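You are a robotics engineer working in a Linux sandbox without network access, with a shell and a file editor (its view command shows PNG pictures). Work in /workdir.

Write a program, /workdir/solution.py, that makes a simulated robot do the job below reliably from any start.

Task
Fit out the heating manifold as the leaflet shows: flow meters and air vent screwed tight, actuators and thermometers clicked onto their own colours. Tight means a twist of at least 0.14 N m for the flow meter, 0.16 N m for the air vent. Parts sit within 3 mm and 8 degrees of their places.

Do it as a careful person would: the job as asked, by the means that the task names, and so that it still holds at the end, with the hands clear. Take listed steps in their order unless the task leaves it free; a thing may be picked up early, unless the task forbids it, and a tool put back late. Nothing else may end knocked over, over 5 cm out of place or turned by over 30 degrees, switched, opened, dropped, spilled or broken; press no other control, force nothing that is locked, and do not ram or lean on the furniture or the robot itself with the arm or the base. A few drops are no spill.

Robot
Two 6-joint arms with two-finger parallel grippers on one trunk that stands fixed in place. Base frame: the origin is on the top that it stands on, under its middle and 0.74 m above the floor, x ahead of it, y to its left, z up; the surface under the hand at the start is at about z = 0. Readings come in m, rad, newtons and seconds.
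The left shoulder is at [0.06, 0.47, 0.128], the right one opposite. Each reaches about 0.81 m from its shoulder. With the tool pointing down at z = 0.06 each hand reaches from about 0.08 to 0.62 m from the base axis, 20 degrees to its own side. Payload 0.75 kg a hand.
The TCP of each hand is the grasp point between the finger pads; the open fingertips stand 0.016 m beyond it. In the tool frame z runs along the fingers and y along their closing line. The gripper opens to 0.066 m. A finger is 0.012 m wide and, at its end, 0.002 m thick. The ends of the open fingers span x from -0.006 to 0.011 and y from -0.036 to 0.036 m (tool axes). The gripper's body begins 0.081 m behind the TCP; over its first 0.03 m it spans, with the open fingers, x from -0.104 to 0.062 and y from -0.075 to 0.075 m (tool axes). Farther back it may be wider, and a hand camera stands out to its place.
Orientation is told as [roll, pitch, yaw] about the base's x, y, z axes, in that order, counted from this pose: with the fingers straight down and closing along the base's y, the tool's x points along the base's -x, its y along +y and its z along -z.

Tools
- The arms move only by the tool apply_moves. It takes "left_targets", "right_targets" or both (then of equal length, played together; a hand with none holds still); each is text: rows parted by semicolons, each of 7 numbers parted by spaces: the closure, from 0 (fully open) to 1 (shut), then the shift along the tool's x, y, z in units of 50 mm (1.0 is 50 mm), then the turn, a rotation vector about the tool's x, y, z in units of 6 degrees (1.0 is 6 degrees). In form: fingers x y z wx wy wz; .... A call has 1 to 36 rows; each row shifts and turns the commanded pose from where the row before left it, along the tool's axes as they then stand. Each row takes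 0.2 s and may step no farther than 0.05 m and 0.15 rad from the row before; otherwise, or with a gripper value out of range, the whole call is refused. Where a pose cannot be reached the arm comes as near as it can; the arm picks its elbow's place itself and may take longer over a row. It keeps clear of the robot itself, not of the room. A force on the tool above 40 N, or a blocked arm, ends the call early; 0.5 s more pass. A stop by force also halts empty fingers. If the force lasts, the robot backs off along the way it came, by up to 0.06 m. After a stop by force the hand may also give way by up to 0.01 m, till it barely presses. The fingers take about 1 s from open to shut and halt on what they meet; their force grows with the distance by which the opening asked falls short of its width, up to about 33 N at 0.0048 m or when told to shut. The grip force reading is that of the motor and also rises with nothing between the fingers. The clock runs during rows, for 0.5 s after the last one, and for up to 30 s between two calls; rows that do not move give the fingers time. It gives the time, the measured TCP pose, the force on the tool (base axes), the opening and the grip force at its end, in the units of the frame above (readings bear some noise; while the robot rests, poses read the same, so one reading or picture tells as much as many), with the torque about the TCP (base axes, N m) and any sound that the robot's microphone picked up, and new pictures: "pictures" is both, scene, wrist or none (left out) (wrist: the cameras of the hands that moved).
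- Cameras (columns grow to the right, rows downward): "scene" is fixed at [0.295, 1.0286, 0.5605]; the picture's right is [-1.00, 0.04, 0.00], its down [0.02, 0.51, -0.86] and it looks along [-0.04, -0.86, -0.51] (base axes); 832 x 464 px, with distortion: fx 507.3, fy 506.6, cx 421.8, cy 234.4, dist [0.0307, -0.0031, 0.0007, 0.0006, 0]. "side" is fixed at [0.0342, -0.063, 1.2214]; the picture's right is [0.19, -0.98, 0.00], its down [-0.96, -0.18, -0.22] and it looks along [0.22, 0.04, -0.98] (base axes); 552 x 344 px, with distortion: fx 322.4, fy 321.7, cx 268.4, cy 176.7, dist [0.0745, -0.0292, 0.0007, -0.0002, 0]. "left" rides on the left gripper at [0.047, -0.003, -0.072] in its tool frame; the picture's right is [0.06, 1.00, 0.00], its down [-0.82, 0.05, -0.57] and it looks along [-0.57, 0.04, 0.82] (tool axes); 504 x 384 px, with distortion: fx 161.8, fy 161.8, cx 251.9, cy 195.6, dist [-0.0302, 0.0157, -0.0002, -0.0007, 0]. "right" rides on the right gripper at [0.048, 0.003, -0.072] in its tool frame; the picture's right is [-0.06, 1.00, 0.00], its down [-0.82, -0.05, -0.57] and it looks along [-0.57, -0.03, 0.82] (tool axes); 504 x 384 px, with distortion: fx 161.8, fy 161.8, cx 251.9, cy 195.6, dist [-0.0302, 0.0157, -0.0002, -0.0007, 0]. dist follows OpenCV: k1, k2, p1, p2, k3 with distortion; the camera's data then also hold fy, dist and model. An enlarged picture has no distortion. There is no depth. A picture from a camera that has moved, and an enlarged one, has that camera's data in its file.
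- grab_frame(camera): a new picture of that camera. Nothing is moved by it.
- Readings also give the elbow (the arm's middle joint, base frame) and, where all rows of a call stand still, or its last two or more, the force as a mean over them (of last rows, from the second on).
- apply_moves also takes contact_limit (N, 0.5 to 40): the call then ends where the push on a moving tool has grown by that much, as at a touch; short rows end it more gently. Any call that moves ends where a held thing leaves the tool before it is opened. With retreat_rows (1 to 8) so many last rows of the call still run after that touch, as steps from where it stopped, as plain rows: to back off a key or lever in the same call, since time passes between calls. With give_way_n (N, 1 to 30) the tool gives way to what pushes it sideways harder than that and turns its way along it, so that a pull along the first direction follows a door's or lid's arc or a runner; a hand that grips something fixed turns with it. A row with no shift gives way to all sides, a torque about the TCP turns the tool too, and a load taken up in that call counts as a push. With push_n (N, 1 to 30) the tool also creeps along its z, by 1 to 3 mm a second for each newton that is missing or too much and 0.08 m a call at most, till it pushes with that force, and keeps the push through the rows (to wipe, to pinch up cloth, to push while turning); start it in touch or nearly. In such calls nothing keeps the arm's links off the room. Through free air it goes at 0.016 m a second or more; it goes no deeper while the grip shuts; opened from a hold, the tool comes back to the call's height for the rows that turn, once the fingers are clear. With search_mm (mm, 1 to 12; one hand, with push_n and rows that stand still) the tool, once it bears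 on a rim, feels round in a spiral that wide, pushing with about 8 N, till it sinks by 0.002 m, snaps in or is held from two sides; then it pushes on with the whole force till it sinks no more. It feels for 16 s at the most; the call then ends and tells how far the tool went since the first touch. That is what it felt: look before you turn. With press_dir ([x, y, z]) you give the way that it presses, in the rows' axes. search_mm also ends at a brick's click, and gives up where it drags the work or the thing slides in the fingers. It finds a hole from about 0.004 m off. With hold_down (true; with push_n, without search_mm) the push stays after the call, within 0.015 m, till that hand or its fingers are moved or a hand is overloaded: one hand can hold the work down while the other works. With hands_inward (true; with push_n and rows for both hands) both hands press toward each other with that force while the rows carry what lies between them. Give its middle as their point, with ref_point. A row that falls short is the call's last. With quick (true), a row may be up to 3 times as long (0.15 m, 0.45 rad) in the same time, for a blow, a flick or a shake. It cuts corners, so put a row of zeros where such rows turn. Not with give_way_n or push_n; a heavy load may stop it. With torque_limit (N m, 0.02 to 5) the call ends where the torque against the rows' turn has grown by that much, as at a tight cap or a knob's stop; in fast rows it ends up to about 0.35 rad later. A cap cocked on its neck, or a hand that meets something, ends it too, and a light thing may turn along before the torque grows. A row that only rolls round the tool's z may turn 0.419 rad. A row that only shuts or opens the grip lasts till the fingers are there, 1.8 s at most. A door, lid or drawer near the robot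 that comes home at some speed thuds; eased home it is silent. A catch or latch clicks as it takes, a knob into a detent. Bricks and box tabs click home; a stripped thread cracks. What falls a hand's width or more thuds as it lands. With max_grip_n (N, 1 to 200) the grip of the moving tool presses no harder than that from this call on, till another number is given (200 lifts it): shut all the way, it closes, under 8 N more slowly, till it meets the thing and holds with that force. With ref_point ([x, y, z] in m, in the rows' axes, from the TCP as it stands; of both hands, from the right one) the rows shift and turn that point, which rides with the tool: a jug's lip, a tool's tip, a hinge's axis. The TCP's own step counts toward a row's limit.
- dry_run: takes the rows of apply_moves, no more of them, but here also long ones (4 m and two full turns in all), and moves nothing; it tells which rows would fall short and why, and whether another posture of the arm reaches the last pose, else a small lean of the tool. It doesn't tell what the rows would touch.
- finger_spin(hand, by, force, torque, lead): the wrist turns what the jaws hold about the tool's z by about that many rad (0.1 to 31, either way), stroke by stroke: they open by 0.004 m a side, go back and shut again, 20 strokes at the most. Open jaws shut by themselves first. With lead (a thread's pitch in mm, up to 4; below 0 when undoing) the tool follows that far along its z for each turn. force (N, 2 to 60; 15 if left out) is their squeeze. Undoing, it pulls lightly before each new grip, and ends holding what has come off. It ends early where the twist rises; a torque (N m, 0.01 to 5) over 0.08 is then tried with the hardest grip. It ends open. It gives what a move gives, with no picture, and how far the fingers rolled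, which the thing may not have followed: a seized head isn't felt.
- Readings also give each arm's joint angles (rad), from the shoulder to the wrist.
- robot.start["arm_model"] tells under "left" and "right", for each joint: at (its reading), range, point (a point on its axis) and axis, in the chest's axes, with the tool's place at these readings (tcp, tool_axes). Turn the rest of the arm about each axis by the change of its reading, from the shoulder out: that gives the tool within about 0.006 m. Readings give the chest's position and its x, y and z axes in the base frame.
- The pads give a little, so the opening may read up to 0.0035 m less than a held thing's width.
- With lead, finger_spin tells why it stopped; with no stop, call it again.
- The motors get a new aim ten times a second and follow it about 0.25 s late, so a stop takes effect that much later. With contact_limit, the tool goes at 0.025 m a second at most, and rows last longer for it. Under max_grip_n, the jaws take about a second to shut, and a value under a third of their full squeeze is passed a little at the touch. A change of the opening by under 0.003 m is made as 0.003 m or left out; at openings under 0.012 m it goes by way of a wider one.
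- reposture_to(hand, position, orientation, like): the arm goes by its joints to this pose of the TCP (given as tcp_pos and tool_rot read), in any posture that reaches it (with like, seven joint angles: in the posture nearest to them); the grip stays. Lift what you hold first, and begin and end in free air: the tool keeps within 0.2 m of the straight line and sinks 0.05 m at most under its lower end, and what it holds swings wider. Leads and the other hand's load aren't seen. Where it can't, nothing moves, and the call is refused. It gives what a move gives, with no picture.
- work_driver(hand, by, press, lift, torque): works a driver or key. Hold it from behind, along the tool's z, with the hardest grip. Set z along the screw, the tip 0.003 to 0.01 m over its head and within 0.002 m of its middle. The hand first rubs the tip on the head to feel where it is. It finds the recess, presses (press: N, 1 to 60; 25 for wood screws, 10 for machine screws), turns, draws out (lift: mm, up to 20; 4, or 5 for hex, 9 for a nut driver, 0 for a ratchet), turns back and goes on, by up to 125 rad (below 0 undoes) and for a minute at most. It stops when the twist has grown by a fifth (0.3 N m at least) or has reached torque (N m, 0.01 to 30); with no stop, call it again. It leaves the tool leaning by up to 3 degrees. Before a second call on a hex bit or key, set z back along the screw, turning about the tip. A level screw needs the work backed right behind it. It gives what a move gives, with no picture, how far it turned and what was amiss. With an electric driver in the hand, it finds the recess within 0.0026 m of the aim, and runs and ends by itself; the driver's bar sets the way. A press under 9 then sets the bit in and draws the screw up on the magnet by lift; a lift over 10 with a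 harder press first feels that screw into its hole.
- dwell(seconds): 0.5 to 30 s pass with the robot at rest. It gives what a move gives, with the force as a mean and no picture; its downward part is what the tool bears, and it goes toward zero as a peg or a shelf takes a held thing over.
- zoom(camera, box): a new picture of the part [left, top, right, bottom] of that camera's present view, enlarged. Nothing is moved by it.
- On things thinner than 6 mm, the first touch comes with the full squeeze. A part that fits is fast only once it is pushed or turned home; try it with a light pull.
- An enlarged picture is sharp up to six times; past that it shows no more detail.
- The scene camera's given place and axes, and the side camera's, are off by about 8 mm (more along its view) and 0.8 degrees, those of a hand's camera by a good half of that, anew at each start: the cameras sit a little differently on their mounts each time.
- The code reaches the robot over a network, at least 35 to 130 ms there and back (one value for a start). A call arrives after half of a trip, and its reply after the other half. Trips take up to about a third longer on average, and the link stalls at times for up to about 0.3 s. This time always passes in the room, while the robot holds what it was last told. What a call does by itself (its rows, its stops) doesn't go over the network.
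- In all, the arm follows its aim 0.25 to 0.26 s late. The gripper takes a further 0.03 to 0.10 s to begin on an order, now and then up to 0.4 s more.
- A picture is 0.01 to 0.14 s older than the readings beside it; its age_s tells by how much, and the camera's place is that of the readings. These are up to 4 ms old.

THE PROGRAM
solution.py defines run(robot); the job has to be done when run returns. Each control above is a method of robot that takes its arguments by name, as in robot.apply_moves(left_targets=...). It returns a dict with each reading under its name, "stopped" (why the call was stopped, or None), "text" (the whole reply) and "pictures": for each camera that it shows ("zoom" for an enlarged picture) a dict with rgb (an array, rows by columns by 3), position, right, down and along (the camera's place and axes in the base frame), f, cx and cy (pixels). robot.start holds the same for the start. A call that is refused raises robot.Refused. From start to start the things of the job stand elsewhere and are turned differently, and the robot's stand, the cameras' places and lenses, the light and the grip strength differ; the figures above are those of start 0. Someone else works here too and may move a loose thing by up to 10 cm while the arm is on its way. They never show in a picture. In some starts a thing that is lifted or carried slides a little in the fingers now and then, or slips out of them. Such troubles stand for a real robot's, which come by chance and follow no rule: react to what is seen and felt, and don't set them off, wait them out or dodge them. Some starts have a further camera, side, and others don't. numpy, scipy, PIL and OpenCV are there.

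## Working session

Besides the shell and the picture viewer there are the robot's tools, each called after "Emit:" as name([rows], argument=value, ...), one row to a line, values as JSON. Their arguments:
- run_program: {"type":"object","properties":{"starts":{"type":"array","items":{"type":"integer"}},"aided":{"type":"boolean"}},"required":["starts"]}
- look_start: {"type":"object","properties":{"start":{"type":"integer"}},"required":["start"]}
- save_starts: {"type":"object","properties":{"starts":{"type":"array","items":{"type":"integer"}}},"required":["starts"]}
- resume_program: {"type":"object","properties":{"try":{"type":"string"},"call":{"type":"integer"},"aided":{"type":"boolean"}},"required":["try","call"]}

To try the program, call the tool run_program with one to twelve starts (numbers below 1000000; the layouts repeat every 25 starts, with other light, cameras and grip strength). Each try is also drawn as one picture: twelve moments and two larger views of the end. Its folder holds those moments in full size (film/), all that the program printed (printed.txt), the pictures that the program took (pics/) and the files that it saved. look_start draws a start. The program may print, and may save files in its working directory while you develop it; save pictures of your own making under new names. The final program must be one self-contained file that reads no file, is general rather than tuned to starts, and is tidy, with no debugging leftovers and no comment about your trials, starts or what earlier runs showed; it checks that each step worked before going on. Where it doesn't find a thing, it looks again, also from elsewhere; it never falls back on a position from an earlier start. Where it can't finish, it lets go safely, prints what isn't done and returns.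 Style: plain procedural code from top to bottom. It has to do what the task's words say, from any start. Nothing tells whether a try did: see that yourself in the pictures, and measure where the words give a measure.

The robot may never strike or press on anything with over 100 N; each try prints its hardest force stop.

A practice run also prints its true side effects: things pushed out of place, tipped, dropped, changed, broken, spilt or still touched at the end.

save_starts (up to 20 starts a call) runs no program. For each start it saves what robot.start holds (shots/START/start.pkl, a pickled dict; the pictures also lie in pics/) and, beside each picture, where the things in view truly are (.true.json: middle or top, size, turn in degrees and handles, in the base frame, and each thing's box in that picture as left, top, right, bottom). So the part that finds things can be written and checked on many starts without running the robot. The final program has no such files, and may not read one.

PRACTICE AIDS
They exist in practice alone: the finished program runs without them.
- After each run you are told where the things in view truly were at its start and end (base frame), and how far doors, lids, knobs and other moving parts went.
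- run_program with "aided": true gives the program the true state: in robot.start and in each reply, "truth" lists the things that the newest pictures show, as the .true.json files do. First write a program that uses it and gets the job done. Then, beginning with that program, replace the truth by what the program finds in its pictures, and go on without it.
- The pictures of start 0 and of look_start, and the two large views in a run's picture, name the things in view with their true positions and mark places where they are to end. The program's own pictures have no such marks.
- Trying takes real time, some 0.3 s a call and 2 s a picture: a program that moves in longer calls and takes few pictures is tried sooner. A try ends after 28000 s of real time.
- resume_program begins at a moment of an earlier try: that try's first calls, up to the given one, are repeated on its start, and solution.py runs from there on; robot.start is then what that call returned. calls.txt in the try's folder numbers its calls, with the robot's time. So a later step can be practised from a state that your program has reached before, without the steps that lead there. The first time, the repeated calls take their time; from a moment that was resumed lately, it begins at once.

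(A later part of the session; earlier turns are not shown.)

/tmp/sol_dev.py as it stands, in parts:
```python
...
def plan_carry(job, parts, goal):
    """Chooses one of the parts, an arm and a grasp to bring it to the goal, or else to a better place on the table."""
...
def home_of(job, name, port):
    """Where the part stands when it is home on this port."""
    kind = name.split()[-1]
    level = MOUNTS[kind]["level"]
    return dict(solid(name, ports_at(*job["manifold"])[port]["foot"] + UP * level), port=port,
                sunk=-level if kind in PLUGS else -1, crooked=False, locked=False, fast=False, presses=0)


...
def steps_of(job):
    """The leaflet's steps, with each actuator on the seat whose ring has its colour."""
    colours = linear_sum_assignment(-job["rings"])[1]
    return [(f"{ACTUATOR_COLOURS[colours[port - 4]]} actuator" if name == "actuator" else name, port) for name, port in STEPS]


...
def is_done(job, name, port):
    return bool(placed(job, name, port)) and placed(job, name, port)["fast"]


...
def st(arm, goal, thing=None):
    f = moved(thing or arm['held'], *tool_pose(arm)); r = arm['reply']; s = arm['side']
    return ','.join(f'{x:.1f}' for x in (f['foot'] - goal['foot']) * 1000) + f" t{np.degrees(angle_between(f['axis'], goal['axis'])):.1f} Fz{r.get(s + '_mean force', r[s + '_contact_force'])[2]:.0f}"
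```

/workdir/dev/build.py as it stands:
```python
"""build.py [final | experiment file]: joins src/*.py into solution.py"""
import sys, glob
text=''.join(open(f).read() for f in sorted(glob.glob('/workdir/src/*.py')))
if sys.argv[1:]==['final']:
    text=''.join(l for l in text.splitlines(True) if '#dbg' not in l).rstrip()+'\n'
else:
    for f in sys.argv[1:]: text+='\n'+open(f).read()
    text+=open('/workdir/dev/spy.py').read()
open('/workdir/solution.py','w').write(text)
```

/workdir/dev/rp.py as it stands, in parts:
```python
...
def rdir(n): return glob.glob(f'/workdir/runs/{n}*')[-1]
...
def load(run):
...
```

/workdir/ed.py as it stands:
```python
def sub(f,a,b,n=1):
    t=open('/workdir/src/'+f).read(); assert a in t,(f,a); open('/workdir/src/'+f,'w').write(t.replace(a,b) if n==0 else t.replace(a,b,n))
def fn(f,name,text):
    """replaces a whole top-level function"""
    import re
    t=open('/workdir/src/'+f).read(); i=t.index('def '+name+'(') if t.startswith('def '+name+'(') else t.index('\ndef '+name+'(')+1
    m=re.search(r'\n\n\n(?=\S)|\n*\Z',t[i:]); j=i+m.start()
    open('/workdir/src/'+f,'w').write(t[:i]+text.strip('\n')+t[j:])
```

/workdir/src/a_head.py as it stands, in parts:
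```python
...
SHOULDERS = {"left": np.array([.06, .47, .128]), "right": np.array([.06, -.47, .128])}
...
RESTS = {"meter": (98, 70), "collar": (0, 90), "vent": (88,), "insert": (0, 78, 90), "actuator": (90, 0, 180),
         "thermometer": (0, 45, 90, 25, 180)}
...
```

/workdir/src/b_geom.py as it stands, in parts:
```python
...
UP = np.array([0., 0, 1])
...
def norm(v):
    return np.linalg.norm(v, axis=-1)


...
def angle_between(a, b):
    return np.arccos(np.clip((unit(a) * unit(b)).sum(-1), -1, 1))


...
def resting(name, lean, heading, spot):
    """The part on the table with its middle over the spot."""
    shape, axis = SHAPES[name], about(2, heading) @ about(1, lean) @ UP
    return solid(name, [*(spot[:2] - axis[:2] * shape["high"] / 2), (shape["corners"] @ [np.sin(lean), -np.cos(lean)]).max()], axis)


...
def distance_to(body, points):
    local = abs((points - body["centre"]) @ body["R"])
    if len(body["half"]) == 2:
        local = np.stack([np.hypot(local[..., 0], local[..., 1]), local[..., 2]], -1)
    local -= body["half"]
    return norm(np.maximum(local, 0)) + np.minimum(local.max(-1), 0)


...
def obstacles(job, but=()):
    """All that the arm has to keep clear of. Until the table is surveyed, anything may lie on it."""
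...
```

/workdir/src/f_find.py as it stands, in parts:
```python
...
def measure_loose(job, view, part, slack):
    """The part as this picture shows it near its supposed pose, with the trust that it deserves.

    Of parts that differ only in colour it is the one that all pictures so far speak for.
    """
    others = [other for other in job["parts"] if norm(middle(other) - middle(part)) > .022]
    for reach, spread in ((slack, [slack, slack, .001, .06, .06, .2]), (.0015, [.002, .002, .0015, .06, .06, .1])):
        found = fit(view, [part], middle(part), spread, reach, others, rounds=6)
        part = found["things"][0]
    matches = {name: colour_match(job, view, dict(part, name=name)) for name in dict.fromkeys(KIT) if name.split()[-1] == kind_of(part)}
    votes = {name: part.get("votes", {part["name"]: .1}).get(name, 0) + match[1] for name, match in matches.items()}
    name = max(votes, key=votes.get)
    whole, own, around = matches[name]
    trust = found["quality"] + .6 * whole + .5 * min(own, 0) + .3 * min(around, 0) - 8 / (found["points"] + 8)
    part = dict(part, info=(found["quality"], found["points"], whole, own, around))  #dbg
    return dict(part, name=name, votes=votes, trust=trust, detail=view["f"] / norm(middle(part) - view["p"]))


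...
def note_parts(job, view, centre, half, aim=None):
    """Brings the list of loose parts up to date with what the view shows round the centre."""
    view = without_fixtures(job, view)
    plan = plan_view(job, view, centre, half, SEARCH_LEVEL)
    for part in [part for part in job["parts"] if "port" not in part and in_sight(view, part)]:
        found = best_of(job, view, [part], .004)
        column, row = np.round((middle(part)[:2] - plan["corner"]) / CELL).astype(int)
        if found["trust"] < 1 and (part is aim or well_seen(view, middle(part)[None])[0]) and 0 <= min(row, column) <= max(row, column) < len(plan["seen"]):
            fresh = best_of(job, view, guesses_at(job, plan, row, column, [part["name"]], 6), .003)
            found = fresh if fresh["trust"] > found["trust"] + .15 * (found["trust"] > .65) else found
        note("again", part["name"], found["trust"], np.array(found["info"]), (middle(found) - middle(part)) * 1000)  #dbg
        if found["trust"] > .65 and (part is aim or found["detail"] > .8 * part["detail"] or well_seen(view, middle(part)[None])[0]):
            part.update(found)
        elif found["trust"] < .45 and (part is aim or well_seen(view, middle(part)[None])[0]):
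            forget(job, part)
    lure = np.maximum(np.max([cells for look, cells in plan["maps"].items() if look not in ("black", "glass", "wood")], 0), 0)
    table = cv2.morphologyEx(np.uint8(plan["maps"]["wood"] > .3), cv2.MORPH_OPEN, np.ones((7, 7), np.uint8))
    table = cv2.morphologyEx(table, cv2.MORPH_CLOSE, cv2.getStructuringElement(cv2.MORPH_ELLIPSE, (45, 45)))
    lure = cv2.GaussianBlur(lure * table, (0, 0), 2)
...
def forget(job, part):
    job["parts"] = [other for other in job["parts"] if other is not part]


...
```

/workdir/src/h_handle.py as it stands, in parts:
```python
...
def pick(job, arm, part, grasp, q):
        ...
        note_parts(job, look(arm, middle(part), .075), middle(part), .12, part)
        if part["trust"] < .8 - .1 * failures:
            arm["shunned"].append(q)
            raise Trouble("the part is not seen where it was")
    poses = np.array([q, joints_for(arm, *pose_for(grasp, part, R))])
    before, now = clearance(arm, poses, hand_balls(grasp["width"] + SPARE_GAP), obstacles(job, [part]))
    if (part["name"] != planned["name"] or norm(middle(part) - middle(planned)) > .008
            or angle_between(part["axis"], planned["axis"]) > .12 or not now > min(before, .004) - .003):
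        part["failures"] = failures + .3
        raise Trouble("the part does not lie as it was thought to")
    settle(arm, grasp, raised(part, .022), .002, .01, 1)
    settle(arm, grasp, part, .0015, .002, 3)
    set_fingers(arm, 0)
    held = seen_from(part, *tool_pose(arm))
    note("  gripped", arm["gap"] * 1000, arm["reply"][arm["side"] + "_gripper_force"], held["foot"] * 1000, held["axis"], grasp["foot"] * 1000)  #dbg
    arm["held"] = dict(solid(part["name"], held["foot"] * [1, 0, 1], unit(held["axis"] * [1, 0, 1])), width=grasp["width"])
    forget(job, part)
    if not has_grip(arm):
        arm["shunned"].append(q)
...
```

```bash
cd /workdir; cat > /tmp/e.py <<'E'
from ed import *
sub('f_find.py','''            found = fresh if fresh["trust"] > found["trust"] + .15 * (found["trust"] > .65) else found
''','''            lead = 0 if found["trust"] < .65 else .3 if found["sure"] else .1
            found = fresh if fresh["trust"] > found["trust"] + lead else found
''')
sub('f_find.py','''votes=votes, trust=trust, detail=''','''votes=votes, trust=trust, sure=trust > 1 or part.get("sure", False),
                detail=''')
sub('h_handle.py','''        part["failures"] = failures + .3
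''','''        part["failures"] = failures + .3
        arm["shunned"] += [q] * (failures > 0)
''')
E
PYTHONPATH=. python3 /tmp/e.py
cat > /tmp/chain.py <<'E'
import multiprocessing as mp, copy
note=lambda *a:None
JOBS=[('033_start32',712),('033_start28',None),('033_start30',None)]
PORT={'flow meter':3,'collar':3,'air vent':8,'valve insert':7,'orange actuator':7,'red thermometer':9,'blue thermometer':10}
def work(a):
    name,lean,seed=a; rng=np.random.default_rng(seed); run,n=JOBS[seed%3]
    js=sorted(int(f.split('_')[-1][:-4]) for f in glob.glob(rdir(run)+'/job_[0-9]*.pkl'))
    for n in js:
        job=pickle.load(open(rdir(run)+f'/job_{n}.pkl','rb')); st=steps_of(job); k=st.index((name,PORT[name]))
        if k==0 or is_done(job,*st[k-1]): break
    job['parts']=[p for p in job['parts'] if p['name']!=name or 'port' in p]
    for arm in job['arms']: arm['shunned']=[]
    src=job['manifold'][0]
    while True:
        spot=np.array([rng.uniform(.05,.52),rng.uniform(-.6,.6),0.01])
        if min(distance_to(b,spot) for b in obstacles(job))>.04 and min(norm((spot-s)[:2]) for s in SHOULDERS.values())<.6: break
    part=resting(name,np.radians(lean),rng.uniform(0,7),spot); job['parts'].append(part); home=home_of(job,name,PORT[name]); log=[]
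    for hop in range(6):
        plan=plan_carry(job,[part],home)
        if not plan:
            part['hemmed in']=part.get('hemmed in',0)+1; log.append('none'); continue
        if plan[2] is home: return name,lean,seed,spot,log,True
        forget(job,part); part=dict(plan[2]); job['parts'].append(part); log.append('%.0f'%np.degrees(angle_between(part['axis'],UP)))
    return name,lean,seed,spot,log,False
tasks=[(n,l,s+7*i) for i,n in enumerate(PORT) for l in RESTS[n.split()[-1]] for s in range(int(sys.argv[1]))]
with mp.Pool(2) as P: res=P.map(work,tasks,1)
import collections
for k in dict.fromkeys((r[0],r[1]) for r in res):
    s=[r for r in res if (r[0],r[1])==k]; print(k,[','.join(r[4]) or '-' for r in s if r[5]],'FAIL' if any(not r[5] for r in s) else '',[(r[2],np.round(r[3][:2],2).tolist(),','.join(r[4])) for r in s if not r[5]] or '')
E
time timeout 570 ./rx /tmp/chain.py 4
```

```text
('flow meter', 98) ['-', '98', '-', '98']  
('flow meter', 70) ['-', '98', '-', '-']  
('collar', 0) ['0', '-', '-', '0']  
('collar', 90) ['0', '-', '-', '0']  
('air vent', 88) ['-', '-', '-', '-']  
('valve insert', 0) ['-', '-', '-', '-']  
('valve insert', 78) ['-', '-', '-', '-']  
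('valve insert', 90) ['-', '-', '-', '-']  
('orange actuator', 90) ['90', '-', '-', '-']  
('orange actuator', 0) ['90', '-', '-', '-']  
('orange actuator', 180) ['90', '90', '90', '90']  
('red thermometer', 0) ['-', '-', '-', '-']  
('red thermometer', 45) ['-', '-', '-', '-']  
('red thermometer', 90) ['-', '45', '-', '-']  
('red thermometer', 25) ['-', '-', '-', '-']  
('red thermometer', 180) ['90', '90', '90', '90']  
('blue thermometer', 0) ['-', '-', '-', '-']  
('blue thermometer', 45) ['-', '-', '-', '-']  
('blue thermometer', 90) ['-', '-', '0', '0']  
('blue thermometer', 25) ['-', '-', '-', '-']  
('blue thermometer', 180) ['90', '90', '90', '90']  
real	2m3.245s
user	3m54.398s
sys	0m4.535s
```

```bash
cd /workdir && python3 dev/build.py && wc -l solution.py src/*.py && python3 -c "import ast;ast.parse(open('solution.py').read())" && ls runs | tail -12
```

```text
  1999 solution.py
   126 src/a_head.py
   279 src/b_geom.py
   180 src/c_move.py
   251 src/d_see.py
   129 src/e_calib.py
   250 src/f_find.py
   145 src/g_plan.py
   178 src/h_handle.py
   240 src/i_mount.py
   166 src/j_job.py
  3943 total
032_start4
032_start8
032_start9
033_start10
033_start27
033_start28
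033_start30
033_start32
033_start34
033_start36
033_start4
033_start8
```

Emit:
run_program(starts=[27,32,34,36,29,33,35,37,31])

```text
start 27: the program crashed; ended at 1281 s after 676 calls; force stops 0; side effects: none; picture: runs/034_start27/film.png
truly, at the start (base frame, m): locking collar middle [0.468, 0.12, 0.007], turned 55.0 degrees; locking collar middle [0.479, 0.218, 0.007], turned -104.0 degrees; locking collar middle [0.603, 0.359, 0.007], turned 32.0 degrees; locking collar middle [0.5, 0.327, 0.007], turned 23.0 degrees; valve insert middle [0.225, -0.276, 0.016], turned 170.0 degrees; valve insert middle [0.37, -0.424, 0.016], turned 83.0 degrees; valve insert middle [0.202, -0.113, 0.016], turned -29.0 degrees; valve insert middle [0.376, -0.249, 0.016], turned -144.0 degrees; yellow actuator middle [0.415, -0.331, 0.02], turned 61.0 degrees; blue actuator middle [0.397, -0.578, 0.02], turned -17.0 degrees; green actuator middle [0.233, -0.549, 0.02], turned 142.0 degrees; orange actuator middle [0.481, -0.013, 0.02], turned -119.0 degrees; flow meter middle [0.19, 0.035, 0.011], turned -11.0 degrees; flow meter middle [0.383, 0.162, 0.011], turned 50.0 degrees; flow meter middle [0.098, 0.185, 0.011], turned 158.0 degrees; flow meter middle [0.336, 0.457, 0.011], turned -10.0 degrees
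truly, at the end (base frame, m): locking collar middle [0.379, 0.034, 0.113], turned 36.0 degrees; locking collar middle [0.38, -0.021, 0.113], turned -134.0 degrees; locking collar middle [0.38, -0.131, 0.113], turned 50.0 degrees; locking collar middle [0.379, -0.075, 0.113], turned -11.0 degrees; valve insert middle [0.27, 0.034, 0.095], turned -174.0 degrees; valve insert middle [0.27, -0.02, 0.096], turned 144.0 degrees; valve insert middle [0.269, -0.075, 0.095], turned 21.0 degrees; valve insert middle [0.269, -0.13, 0.095], turned -174.0 degrees; yellow actuator middle [0.415, -0.331, 0.02], turned 61.0 degrees; blue actuator middle [0.269, 0.035, 0.108], turned 164.0 degrees; green actuator middle [0.215, -0.627, 0.02], turned 54.0 degrees; orange actuator middle [0.481, -0.013, 0.02], turned -119.0 degrees; flow meter middle [0.379, -0.076, 0.114], turned 112.0 degrees; flow meter middle [0.379, -0.131, 0.114], turned 161.0 degrees; flow meter middle [0.379, -0.021, 0.114], turned -157.0 degrees; flow meter middle [0.379, 0.034, 0.114], turned 41.0 degrees
Traceback (most recent call last):
  File "solution.py", line 1984, in run
    try: _run(Spy(robot) if type(robot).__name__ != 'Replay' else robot)
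         ~~~~^^^^^^^^^^^^^^^^^^^^^^^^^^^^^^^^^^^^^^^^^^^^^^^^^^^^^^^^^^^
  File "solution.py", line 1939, in run
    do_step(job, name, port)
    ~~~~~~~^^^^^^^^^^^^^^^^^
  File "solution.py", line 1913, in do_step
    (advance if in_order else recover)(job, name, port)
    ~~~~~~~~~~~~~~~~~~~~~~~~~~~~~~~~~~^^^^^^^^^^^^^^^^^
  File "solution.py", line 1892, in advance
    pick(job, arm, part, grasp, q_pick)
    ~~~~^^^^^^^^^^^^^^^^^^^^^^^^^^^^^^^
  File "solution.py", line 1426, in pick
    note_parts(job, look(arm, middle(part), .075), middle(part), .12, part)
    ~~~~~~~~~~^^^^^^^^^^^^^^^^^^^^^^^^^^^^^^^^^^^^^^^^^^^^^^^^^^^^^^^^^^^^^
  File "solution.py", line 1155, in note_parts
    note("again", part["name"], found["trust"], np.array(found["info"]), (middle(found) - middle(part)) * 1000)  #dbg
                                                         ~~~~~^^^^^^^^
KeyError: 'info'

start 32: the program ran to its end; ended at 1512 s after 814 calls; force stops 0; side effects: none; picture: runs/034_start32/film.png
truly, at the start (base frame, m): locking collar middle [0.45, 0.544, 0.007], turned -145.0 degrees; locking collar middle [0.598, 0.39, 0.007], turned -136.0 degrees; locking collar middle [0.182, 0.368, 0.007], turned -38.0 degrees; locking collar middle [0.5, 0.278, 0.007], turned 130.0 degrees; valve insert middle [0.284, -0.487, 0.016], turned 12.0 degrees; valve insert middle [0.458, -0.111, 0.016], turned -75.0 degrees; valve insert middle [0.462, -0.033, 0.016], turned 118.0 degrees; valve insert middle [0.448, -0.288, 0.016], turned 178.0 degrees; yellow actuator middle [0.516, -0.387, 0.02], turned -64.0 degrees; blue actuator middle [0.378, -0.257, 0.02], turned 71.0 degrees; green actuator middle [0.514, -0.272, 0.02], turned -158.0 degrees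; orange actuator middle [0.086, -0.257, 0.02], turned -83.0 degrees; flow meter middle [0.432, 0.373, 0.011], turned 76.0 degrees; flow meter middle [0.082, 0.086, 0.011], turned -54.0 degrees; flow meter middle [0.47, 0.219, 0.011], turned 48.0 degrees; flow meter middle [0.147, 0.188, 0.011], turned 143.0 degrees
truly, at the end (base frame, m): locking collar middle [0.378, -0.027, 0.113], turned 98.0 degrees; locking collar middle [0.379, 0.028, 0.113], turned -92.0 degrees; locking collar middle [0.377, -0.081, 0.113], turned 159.0 degrees; locking collar middle [0.379, 0.084, 0.113], turned 80.0 degrees; valve insert middle [0.269, 0.029, 0.095], turned 74.0 degrees; valve insert middle [0.268, -0.025, 0.097], turned -152.0 degrees; valve insert middle [0.268, -0.08, 0.095], turned 56.0 degrees; valve insert middle [0.269, 0.084, 0.095], turned -131.0 degrees; yellow actuator middle [0.268, -0.025, 0.108], turned -89.0 degrees; blue actuator middle [0.269, 0.085, 0.108], turned 160.0 degrees; green actuator middle [0.269, 0.03, 0.108], turned -149.0 degrees; orange actuator middle [0.267, -0.08, 0.108], turned -75.0 degrees; flow meter middle [0.379, 0.028, 0.114], turned -147.0 degrees; flow meter middle [0.379, 0.083, 0.114], turned -48.0 degrees; flow meter middle [0.377, -0.082, 0.114], turned 174.0 degrees; flow meter middle [0.378, -0.027, 0.114], turned -175.0 degrees
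The manifold is fitted out.

start 34: the program ran to its end; ended at 1580 s after 818 calls; force stops 0; side effects: none; picture: runs/034_start34/film.png
truly, at the start (base frame, m): locking collar middle [0.151, 0.134, 0.007], turned 35.0 degrees; locking collar middle [0.325, 0.519, 0.007], turned -78.0 degrees; locking collar middle [0.54, 0.203, 0.007], turned -162.0 degrees; locking collar middle [0.47, 0.169, 0.007], turned 106.0 degrees; valve insert middle [0.398, -0.205, 0.016], turned 164.0 degrees; valve insert middle [0.485, -0.045, 0.016], turned 47.0 degrees; valve insert middle [0.116, -0.18, 0.016], turned 156.0 degrees; valve insert middle [0.19, -0.527, 0.016], turned 131.0 degrees; yellow actuator middle [0.32, -0.562, 0.02], turned 21.0 degrees; blue actuator middle [0.2, -0.438, 0.02], turned -61.0 degrees; green actuator middle [0.432, -0.297, 0.02], turned 167.0 degrees; orange actuator middle [0.062, -0.258, 0.02], turned -59.0 degrees; flow meter middle [0.231, 0.523, 0.011], turned -9.0 degrees; flow meter middle [0.15, 0.288, 0.011], turned 155.0 degrees; flow meter middle [0.448, 0.369, 0.011], turned 144.0 degrees; flow meter middle [0.469, 0.057, 0.011], turned 109.0 degrees
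truly, at the end (base frame, m): locking collar middle [0.379, -0.025, 0.113], turned 16.0 degrees; locking collar middle [0.378, -0.08, 0.113], turned -128.0 degrees; locking collar middle [0.379, 0.085, 0.113], turned -142.0 degrees; locking collar middle [0.38, 0.029, 0.113], turned 89.0 degrees; valve insert middle [0.269, -0.025, 0.095], turned 118.0 degrees; valve insert middle [0.269, 0.029, 0.096], turned 99.0 degrees; valve insert middle [0.269, -0.08, 0.095], turned 10.0 degrees; yellow actuator middle [0.269, -0.025, 0.108], turned -93.0 degrees; blue actuator middle [0.27, 0.085, 0.108], turned -149.0 degrees; green actuator middle [0.269, 0.03, 0.108], turned -128.0 degrees; orange actuator middle [0.268, -0.08, 0.108], turned -86.0 degrees; flow meter middle [0.38, 0.084, 0.114], turned 45.0 degrees; flow meter middle [0.379, 0.029, 0.114], turned -163.0 degrees; flow meter middle [0.379, -0.026, 0.114], turned -133.0 degrees; flow meter middle [0.378, -0.081, 0.114], turned -170.0 degrees; air vent middle [0.378, -0.139, 0.113], turned 120.0 degrees
The manifold is fitted out.

start 36: the program ran to its end; ended at 1507 s after 804 calls; force stops 0; side effects: none; picture: runs/034_start36/film.png
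truly, at the start (base frame, m): locking collar middle [0.191, 0.564, 0.007], turned 103.0 degrees; locking collar middle [0.125, 0.204, 0.007], turned -167.0 degrees; locking collar middle [0.47, 0.376, 0.007], turned -61.0 degrees; locking collar middle [0.483, 0.137, 0.007], turned -62.0 degrees; valve insert middle [0.314, -0.435, 0.016], turned 178.0 degrees; valve insert middle [0.437, -0.257, 0.016], turned -12.0 degrees; valve insert middle [0.119, -0.237, 0.016], turned -84.0 degrees; valve insert middle [0.504, -0.326, 0.016], turned 57.0 degrees; yellow actuator middle [0.53, -0.208, 0.02], turned 162.0 degrees; blue actuator middle [0.21, -0.252, 0.02], turned 173.0 degrees; green actuator middle [0.394, -0.178, 0.02], turned 15.0 degrees; orange actuator middle [0.126, -0.137, 0.02], turned -17.0 degrees; flow meter middle [0.607, 0.408, 0.011], turned 17.0 degrees; flow meter middle [0.209, 0.463, 0.011], turned 144.0 degrees; flow meter middle [0.485, 0.447, 0.011], turned -166.0 degrees; flow meter middle [0.152, 0.061, 0.011], turned 31.0 degrees
truly, at the end (base frame, m): locking collar middle [0.38, 0.023, 0.113], turned 109.0 degrees; locking collar middle [0.374, 0.188, 0.113], turned -148.0 degrees; locking collar middle [0.377, 0.133, 0.113], turned -114.0 degrees; locking collar middle [0.378, 0.078, 0.113], turned -76.0 degrees; valve insert middle [0.269, 0.021, 0.095], turned -128.0 degrees; valve insert middle [0.268, 0.075, 0.096], turned 33.0 degrees; valve insert middle [0.265, 0.185, 0.095], turned 169.0 degrees; valve insert middle [0.267, 0.13, 0.095], turned 137.0 degrees; yellow actuator middle [0.268, 0.075, 0.108], turned -90.0 degrees; blue actuator middle [0.265, 0.185, 0.108], turned -105.0 degrees; green actuator middle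 [0.266, 0.13, 0.108], turned -138.0 degrees; orange actuator middle [0.269, 0.02, 0.108], turned -91.0 degrees; flow meter middle [0.378, 0.078, 0.114], turned -161.0 degrees; flow meter middle [0.379, 0.023, 0.114], turned -120.0 degrees; flow meter middle [0.375, 0.188, 0.114], turned 101.0 degrees; flow meter middle [0.376, 0.133, 0.114], turned 10.0 degrees
The manifold is fitted out.

start 29: the program ran to its end; ended at 1529 s after 807 calls; force stops 1, the hardest at 40 N; side effects: none; picture: runs/034_start29/film.png
truly, at the start (base frame, m): locking collar middle [0.529, 0.295, 0.007], turned 127.0 degrees; locking collar middle [0.201, 0.273, 0.007], turned 148.0 degrees; locking collar middle [0.468, 0.09, 0.007], turned -70.0 degrees; locking collar middle [0.26, 0.442, 0.007], turned 0.0 degrees; valve insert middle [0.239, -0.362, 0.016], turned -115.0 degrees; valve insert middle [0.463, -0.118, 0.016], turned -110.0 degrees; valve insert middle [0.062, -0.297, 0.016], turned -131.0 degrees; valve insert middle [0.494, -0.3, 0.016], turned 172.0 degrees; yellow actuator middle [0.382, -0.392, 0.02], turned -6.0 degrees; blue actuator middle [0.416, -0.245, 0.02], turned 21.0 degrees; green actuator middle [0.468, -0.055, 0.02], turned -30.0 degrees; orange actuator middle [0.153, -0.052, 0.02], turned -164.0 degrees; flow meter middle [0.43, 0.369, 0.011], turned -30.0 degrees; flow meter middle [0.267, 0.339, 0.011], turned 14.0 degrees; flow meter middle [0.149, 0.197, 0.011], turned 119.0 degrees; flow meter middle [0.424, 0.522, 0.011], turned 105.0 degrees
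truly, at the end (base frame, m): locking collar middle [0.378, -0.025, 0.113], turned 65.0 degrees; locking collar middle [0.378, 0.085, 0.113], turned 135.0 degrees; locking collar middle [0.378, -0.08, 0.113], turned -44.0 degrees; locking collar middle [0.378, 0.03, 0.113], turned -144.0 degrees; valve insert middle [0.268, 0.03, 0.095], turned -49.0 degrees; valve insert middle [0.269, -0.025, 0.095], turned -26.0 degrees; valve insert middle [0.268, -0.08, 0.097], turned -46.0 degrees; valve insert middle [0.268, 0.085, 0.096], turned -132.0 degrees; yellow actuator middle [0.268, -0.025, 0.108], turned -91.0 degrees; blue actuator middle [0.269, 0.085, 0.108], turned 170.0 degrees; green actuator middle [0.268, 0.03, 0.108], turned 179.0 degrees; orange actuator middle [0.268, -0.08, 0.108], turned -90.0 degrees; flow meter middle [0.378, -0.08, 0.114], turned 171.0 degrees; flow meter middle [0.378, -0.025, 0.114], turned -97.0 degrees; flow meter middle [0.378, 0.03, 0.114], turned 146.0 degrees; flow meter middle [0.379, 0.085, 0.114], turned 60.0 degrees
The manifold is fitted out.

start 33: the program ran to its end; ended at 1570 s after 744 calls; force stops 0; side effects: none; picture: runs/034_start33/film.png
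truly, at the start (base frame, m): locking collar middle [0.52, 0.132, 0.007], turned -25.0 degrees; locking collar middle [0.446, 0.14, 0.007], turned 23.0 degrees; locking collar middle [0.459, 0.05, 0.007], turned 166.0 degrees; locking collar middle [0.204, 0.271, 0.007], turned -111.0 degrees; valve insert middle [0.472, -0.285, 0.016], turned 87.0 degrees; valve insert middle [0.221, -0.335, 0.016], turned 154.0 degrees; valve insert middle [0.199, -0.416, 0.016], turned -42.0 degrees; valve insert middle [0.118, -0.584, 0.016], turned -126.0 degrees; yellow actuator middle [0.393, -0.546, 0.02], turned 61.0 degrees; blue actuator middle [0.359, -0.378, 0.02], turned -179.0 degrees; green actuator middle [0.174, -0.152, 0.02], turned 5.0 degrees; orange actuator middle [0.436, -0.438, 0.02], turned 30.0 degrees; flow meter middle [0.3, 0.404, 0.011], turned 48.0 degrees; flow meter middle [0.19, 0.105, 0.011], turned 14.0 degrees; flow meter middle [0.526, 0.268, 0.011], turned -107.0 degrees; flow meter middle [0.439, 0.323, 0.011], turned 35.0 degrees
truly, at the end (base frame, m): locking collar middle [0.379, -0.015, 0.113], turned -89.0 degrees; locking collar middle [0.379, -0.126, 0.113], turned 23.0 degrees; locking collar middle [0.379, -0.07, 0.113], turned -178.0 degrees; locking collar middle [0.378, -0.18, 0.113], turned 133.0 degrees; valve insert middle [0.27, -0.015, 0.095], turned 128.0 degrees; valve insert middle [0.27, -0.07, 0.095], turned 170.0 degrees; valve insert middle [0.269, -0.125, 0.095], turned 102.0 degrees; valve insert middle [0.269, -0.181, 0.095], turned 96.0 degrees; yellow actuator middle [0.269, -0.125, 0.108], turned -91.0 degrees; blue actuator middle [0.27, -0.015, 0.108], turned 166.0 degrees; green actuator middle [0.269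, -0.07, 0.108], turned 81.0 degrees; orange actuator middle [0.269, -0.18, 0.108], turned -89.0 degrees; flow meter middle [0.38, -0.016, 0.114], turned 40.0 degrees; flow meter middle [0.379, -0.181, 0.114], turned -152.0 degrees; flow meter middle [0.379, -0.126, 0.114], turned -64.0 degrees; flow meter middle [0.379, -0.071, 0.114], turned -168.0 degrees
The manifold is fitted out.

start 35: the program ran to its end; ended at 1514 s after 773 calls; force stops 0; side effects: none; picture: runs/034_start35/film.png
truly, at the start (base frame, m): locking collar middle [0.461, 0.436, 0.007], turned -121.0 degrees; locking collar middle [0.469, 0.368, 0.007], turned 77.0 degrees; locking collar middle [0.47, 0.53, 0.007], turned -7.0 degrees; locking collar middle [0.421, 0.318, 0.007], turned 11.0 degrees; valve insert middle [0.431, -0.218, 0.016], turned 78.0 degrees; valve insert middle [0.388, -0.254, 0.016], turned 14.0 degrees; valve insert middle [0.494, -0.227, 0.016], turned 65.0 degrees; valve insert middle [0.485, 0.026, 0.016], turned 50.0 degrees; yellow actuator middle [0.439, -0.397, 0.02], turned -52.0 degrees; blue actuator middle [0.484, -0.047, 0.02], turned -95.0 degrees; green actuator middle [0.175, -0.1, 0.02], turned -65.0 degrees; orange actuator middle [0.37, -0.172, 0.02], turned 15.0 degrees; flow meter middle [0.373, 0.609, 0.011], turned -66.0 degrees; flow meter middle [0.175, 0.34, 0.011], turned 84.0 degrees; flow meter middle [0.147, 0.614, 0.011], turned 139.0 degrees; flow meter middle [0.19, 0.111, 0.011], turned -52.0 degrees
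truly, at the end (base frame, m): locking collar middle [0.378, 0.187, 0.113], turned 178.0 degrees; locking collar middle [0.379, 0.077, 0.113], turned 30.0 degrees; locking collar middle [0.378, 0.132, 0.113], turned -74.0 degrees; locking collar middle [0.379, 0.022, 0.113], turned 99.0 degrees; valve insert middle [0.27, 0.021, 0.095], turned 97.0 degrees; valve insert middle [0.269, 0.13, 0.095], turned 85.0 degrees; valve insert middle [0.269, 0.076, 0.096], turned 109.0 degrees; valve insert middle [0.269, 0.186, 0.097], turned 21.0 degrees; yellow actuator middle [0.269, 0.076, 0.108], turned -90.0 degrees; blue actuator middle [0.268, 0.186, 0.108], turned -103.0 degrees; green actuator middle [0.269, 0.131, 0.108], turned -79.0 degrees; orange actuator middle [0.27, 0.021, 0.108], turned -89.0 degrees; flow meter middle [0.379, 0.132, 0.114], turned -140.0 degrees; flow meter middle [0.379, 0.077, 0.114], turned -159.0 degrees; flow meter middle [0.378, 0.187, 0.114], turned 21.0 degrees; flow meter middle [0.38, 0.022, 0.114], turned -142.0 degrees
The manifold is fitted out.

start 37: the program ran to its end; ended at 1474 s after 762 calls; force stops 0; side effects: none; picture: runs/034_start37/film.png
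truly, at the start (base frame, m): locking collar middle [0.501, 0.14, 0.007], turned -175.0 degrees; locking collar middle [0.44, 0.444, 0.007], turned -85.0 degrees; locking collar middle [0.223, 0.331, 0.007], turned -89.0 degrees; locking collar middle [0.493, 0.47, 0.007], turned -107.0 degrees; valve insert middle [0.135, -0.205, 0.016], turned 0.0 degrees; valve insert middle [0.328, -0.331, 0.016], turned 19.0 degrees; valve insert middle [0.185, -0.184, 0.016], turned 85.0 degrees; valve insert middle [0.458, -0.498, 0.016], turned -59.0 degrees; yellow actuator middle [0.472, -0.226, 0.02], turned 37.0 degrees; blue actuator middle [0.38, -0.246, 0.02], turned 93.0 degrees; green actuator middle [0.461, -0.069, 0.02], turned -8.0 degrees; orange actuator middle [0.586, -0.37, 0.02], turned 145.0 degrees; flow meter middle [0.412, 0.519, 0.011], turned -127.0 degrees; flow meter middle [0.48, 0.087, 0.011], turned 66.0 degrees; flow meter middle [0.463, 0.383, 0.011], turned 115.0 degrees; flow meter middle [0.434, 0.292, 0.011], turned 116.0 degrees
truly, at the end (base frame, m): locking collar middle [0.38, 0.03, 0.113], turned 178.0 degrees; locking collar middle [0.379, -0.08, 0.113], turned 63.0 degrees; locking collar middle [0.38, -0.025, 0.113], turned -14.0 degrees; locking collar middle [0.38, 0.085, 0.113], turned -168.0 degrees; valve insert middle [0.27, 0.03, 0.095], turned -8.0 degrees; valve insert middle [0.27, 0.084, 0.095], turned 92.0 degrees; valve insert middle [0.27, -0.025, 0.095], turned 16.0 degrees; yellow actuator middle [0.269, -0.025, 0.108], turned -75.0 degrees; blue actuator middle [0.27, 0.085, 0.108], turned 80.0 degrees; green actuator middle [0.27, 0.03, 0.108], turned 118.0 degrees; orange actuator middle [0.269, -0.08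, 0.108], turned -76.0 degrees; flow meter middle [0.38, 0.03, 0.114], turned -141.0 degrees; flow meter middle [0.379, -0.025, 0.114], turned -176.0 degrees; flow meter middle [0.38, 0.085, 0.114], turned 45.0 degrees; flow meter middle [0.379, -0.08, 0.114], turned 156.0 degrees; air vent middle [0.379, -0.138, 0.113], turned 109.0 degrees
The manifold is fitted out.

start 31: the program ran to its end; ended at 1663 s after 853 calls; force stops 0; side effects: none; picture: runs/034_start31/film.png
truly, at the start (base frame, m): locking collar middle [0.58, 0.292, 0.007], turned -27.0 degrees; locking collar middle [0.144, 0.094, 0.007], turned 155.0 degrees; locking collar middle [0.437, -0.101, 0.007], turned 55.0 degrees; locking collar middle [0.385, 0.309, 0.007], turned -166.0 degrees; valve insert middle [0.182, -0.423, 0.016], turned -73.0 degrees; valve insert middle [0.145, -0.213, 0.016], turned -12.0 degrees; valve insert middle [0.414, -0.433, 0.016], turned -152.0 degrees; valve insert middle [0.079, -0.166, 0.016], turned -34.0 degrees; yellow actuator middle [0.102, -0.327, 0.02], turned 111.0 degrees; blue actuator middle [0.44, -0.517, 0.02], turned -57.0 degrees; green actuator middle [0.392, -0.368, 0.02], turned 102.0 degrees; orange actuator middle [0.132, -0.622, 0.02], turned 68.0 degrees; flow meter middle [0.532, 0.186, 0.011], turned 12.0 degrees; flow meter middle [0.106, 0.268, 0.011], turned 135.0 degrees; flow meter middle [0.432, 0.176, 0.011], turned 67.0 degrees; flow meter middle [0.279, 0.412, 0.011], turned 109.0 degrees
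truly, at the end (base frame, m): locking collar middle [0.33, -0.017, 0.113], turned -75.0 degrees; locking collar middle [0.329, -0.073, 0.113], turned 131.0 degrees; locking collar middle [0.328, -0.128, 0.113], turned 71.0 degrees; locking collar middle [0.327, -0.182, 0.113], turned -119.0 degrees; valve insert middle [0.218, -0.181, 0.096], turned 95.0 degrees; valve insert middle [0.219, -0.07, 0.095], turned 41.0 degrees; valve insert middle [0.22, -0.016, 0.095], turned -48.0 degrees; yellow actuator middle [0.219, -0.126, 0.108], turned -90.0 degrees; blue actuator middle [0.22, -0.016, 0.108], turned -136.0 degrees; green actuator middle [0.219, -0.071, 0.108], turned -90.0 degrees; orange actuator middle [0.218, -0.181, 0.108], turned -163.0 degrees; flow meter middle [0.329, -0.072, 0.114], turned 140.0 degrees; flow meter middle [0.328, -0.182, 0.114], turned -119.0 degrees; flow meter middle [0.33, -0.017, 0.114], turned 53.0 degrees; flow meter middle [0.329, -0.127, 0.114], turned -51.0 degrees; air vent middle [0.327, -0.24, 0.113], turned -36.0 degrees
The manifold is fitted out.
```

```bash
cd /workdir && cat sm && ./sm 034 2>&1 | cut -c1-220 | head -80
```

```text
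#!/usr/bin/env python3
# summary of runs: one token per action, mishaps spelled out
import sys,glob,re
for pat in sys.argv[1:]:
  for d in sorted(glob.glob('/workdir/runs/'+pat+'*')):
    L=open(d+'/out.txt').read().splitlines(); out=[]; last=None; cur=''
    steps=[l for l in L if '=====' in l]
    taps=sum(' above ' in l for l in L); stag=sum('staging' in l for l in L); press=sum('push 6 0' in l for l in L)
    tw=[np for np in (re.findall(r'[-\d.]+',l.split('twists')[1]) for l in L if 'twists' in l)]
    print(d.split('/')[-1], 'prep',steps[0].split(' t ')[1].split()[0] if steps else None,'acts',len(steps),'taps',taps,'staging',stag,'twists',' '.join(t[-1] for t in tw),'|',L[-1][:50])
    for l in steps:
        m=re.match(r'(\[\d+\]) ===== (.*) t ([\d.]+) (.+)',l)
        if m: print('    ',m[1],m[2],':',m[4][:110])
    for l in L:
        if '   >' in l and 'torque grew' not in l and 'heard: snap' not in l: print('    ',re.sub(r'; the commanded.*| +>|apply_moves \{\}','',l)[:130])
034_start27 prep 221.900 acts 35 taps 14 staging 3 twists 0.3 0.3 0.25 0.26 0.33 | [676] real s 1448.121 cpu 143.168
     [289] flow meter 3 : no grasp brings the flow meter to its place
     [292] flow meter 3 : the part does not lie as it was thought to
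     [295] flow meter 3 : no grasp brings the flow meter to its place
     [299] flow meter 3 : the part does not lie as it was thought to
     [302] flow meter 3 : no grasp brings the flow meter to its place
     [672] green actuator 5 : the part is not seen where it was
034_start29 prep 206.700 acts 33 taps 20 staging 3 twists 0.29 0.29 0.29 0.38 0.32 | [807] real s 1804.905 cpu 143.472
     [289] flow meter 3 : no grasp brings the flow meter to its place
     [740]  stopped in row 3 (right hand): the force on the tool passed its limit at 40 N (the readings are from after the stop)
034_start31 prep 207.900 acts 33 taps 24 staging 5 twists 0.06 0.32 0.32 0.39 0.39 | [853] real s 1946.017 cpu 136.064
     [741] orange actuator 7 : the hand does not get to its place
     [744] orange actuator 7 : the part does not lie as it was thought to
     [739]  right hand out of reach, approached as far as the arm can: row 1 (row 1: the arm would meet the robot's body; short by 0.00
     [740]  right hand out of reach, approached as far as the arm can: row 1 (row 1: the arm would meet the robot's body; short by 0.00
     [741]  right hand out of reach, approached as far as the arm can: row 1 (row 1: the arm would meet the robot's body; short by 0.00
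034_start32 prep 200.800 acts 30 taps 21 staging 2 twists 0.23 0.27 0.37 0.31 0.39 | [814] real s 1782.166 cpu 122.080
034_start33 prep 240.600 acts 28 taps 19 staging 3 twists 0.3 0.31 0.31 0.26 0.3 | [744] real s 1889.063 cpu 184.370
034_start34 prep 229.000 acts 32 taps 21 staging 3 twists 0.31 0.29 0.27 0.28 0.28 | [818] real s 1839.907 cpu 126.285
     [302] flow meter 3 : the arm was stopped on its way: stopped in row 6 (left hand): the held thing left the tool; the commanded pose
     [302]  stopped in row 6 (left hand): the held thing left the tool
034_start35 prep 247.200 acts 26 taps 23 staging 1 twists 0.34 0.31 0.34 0.32 0.33 | [773] real s 1856.660 cpu 135.157
034_start36 prep 218.100 acts 29 taps 22 staging 2 twists 0.35 0.34 0.41 0.27 0.3 | [804] real s 1811.119 cpu 126.800
034_start37 prep 201.200 acts 30 taps 20 staging 4 twists 0.36 0.26 0.4 0.29 0.37 | [762] real s 1774.165 cpu 148.333
     [630] green actuator 5 : the part does not lie as it was thought to
```

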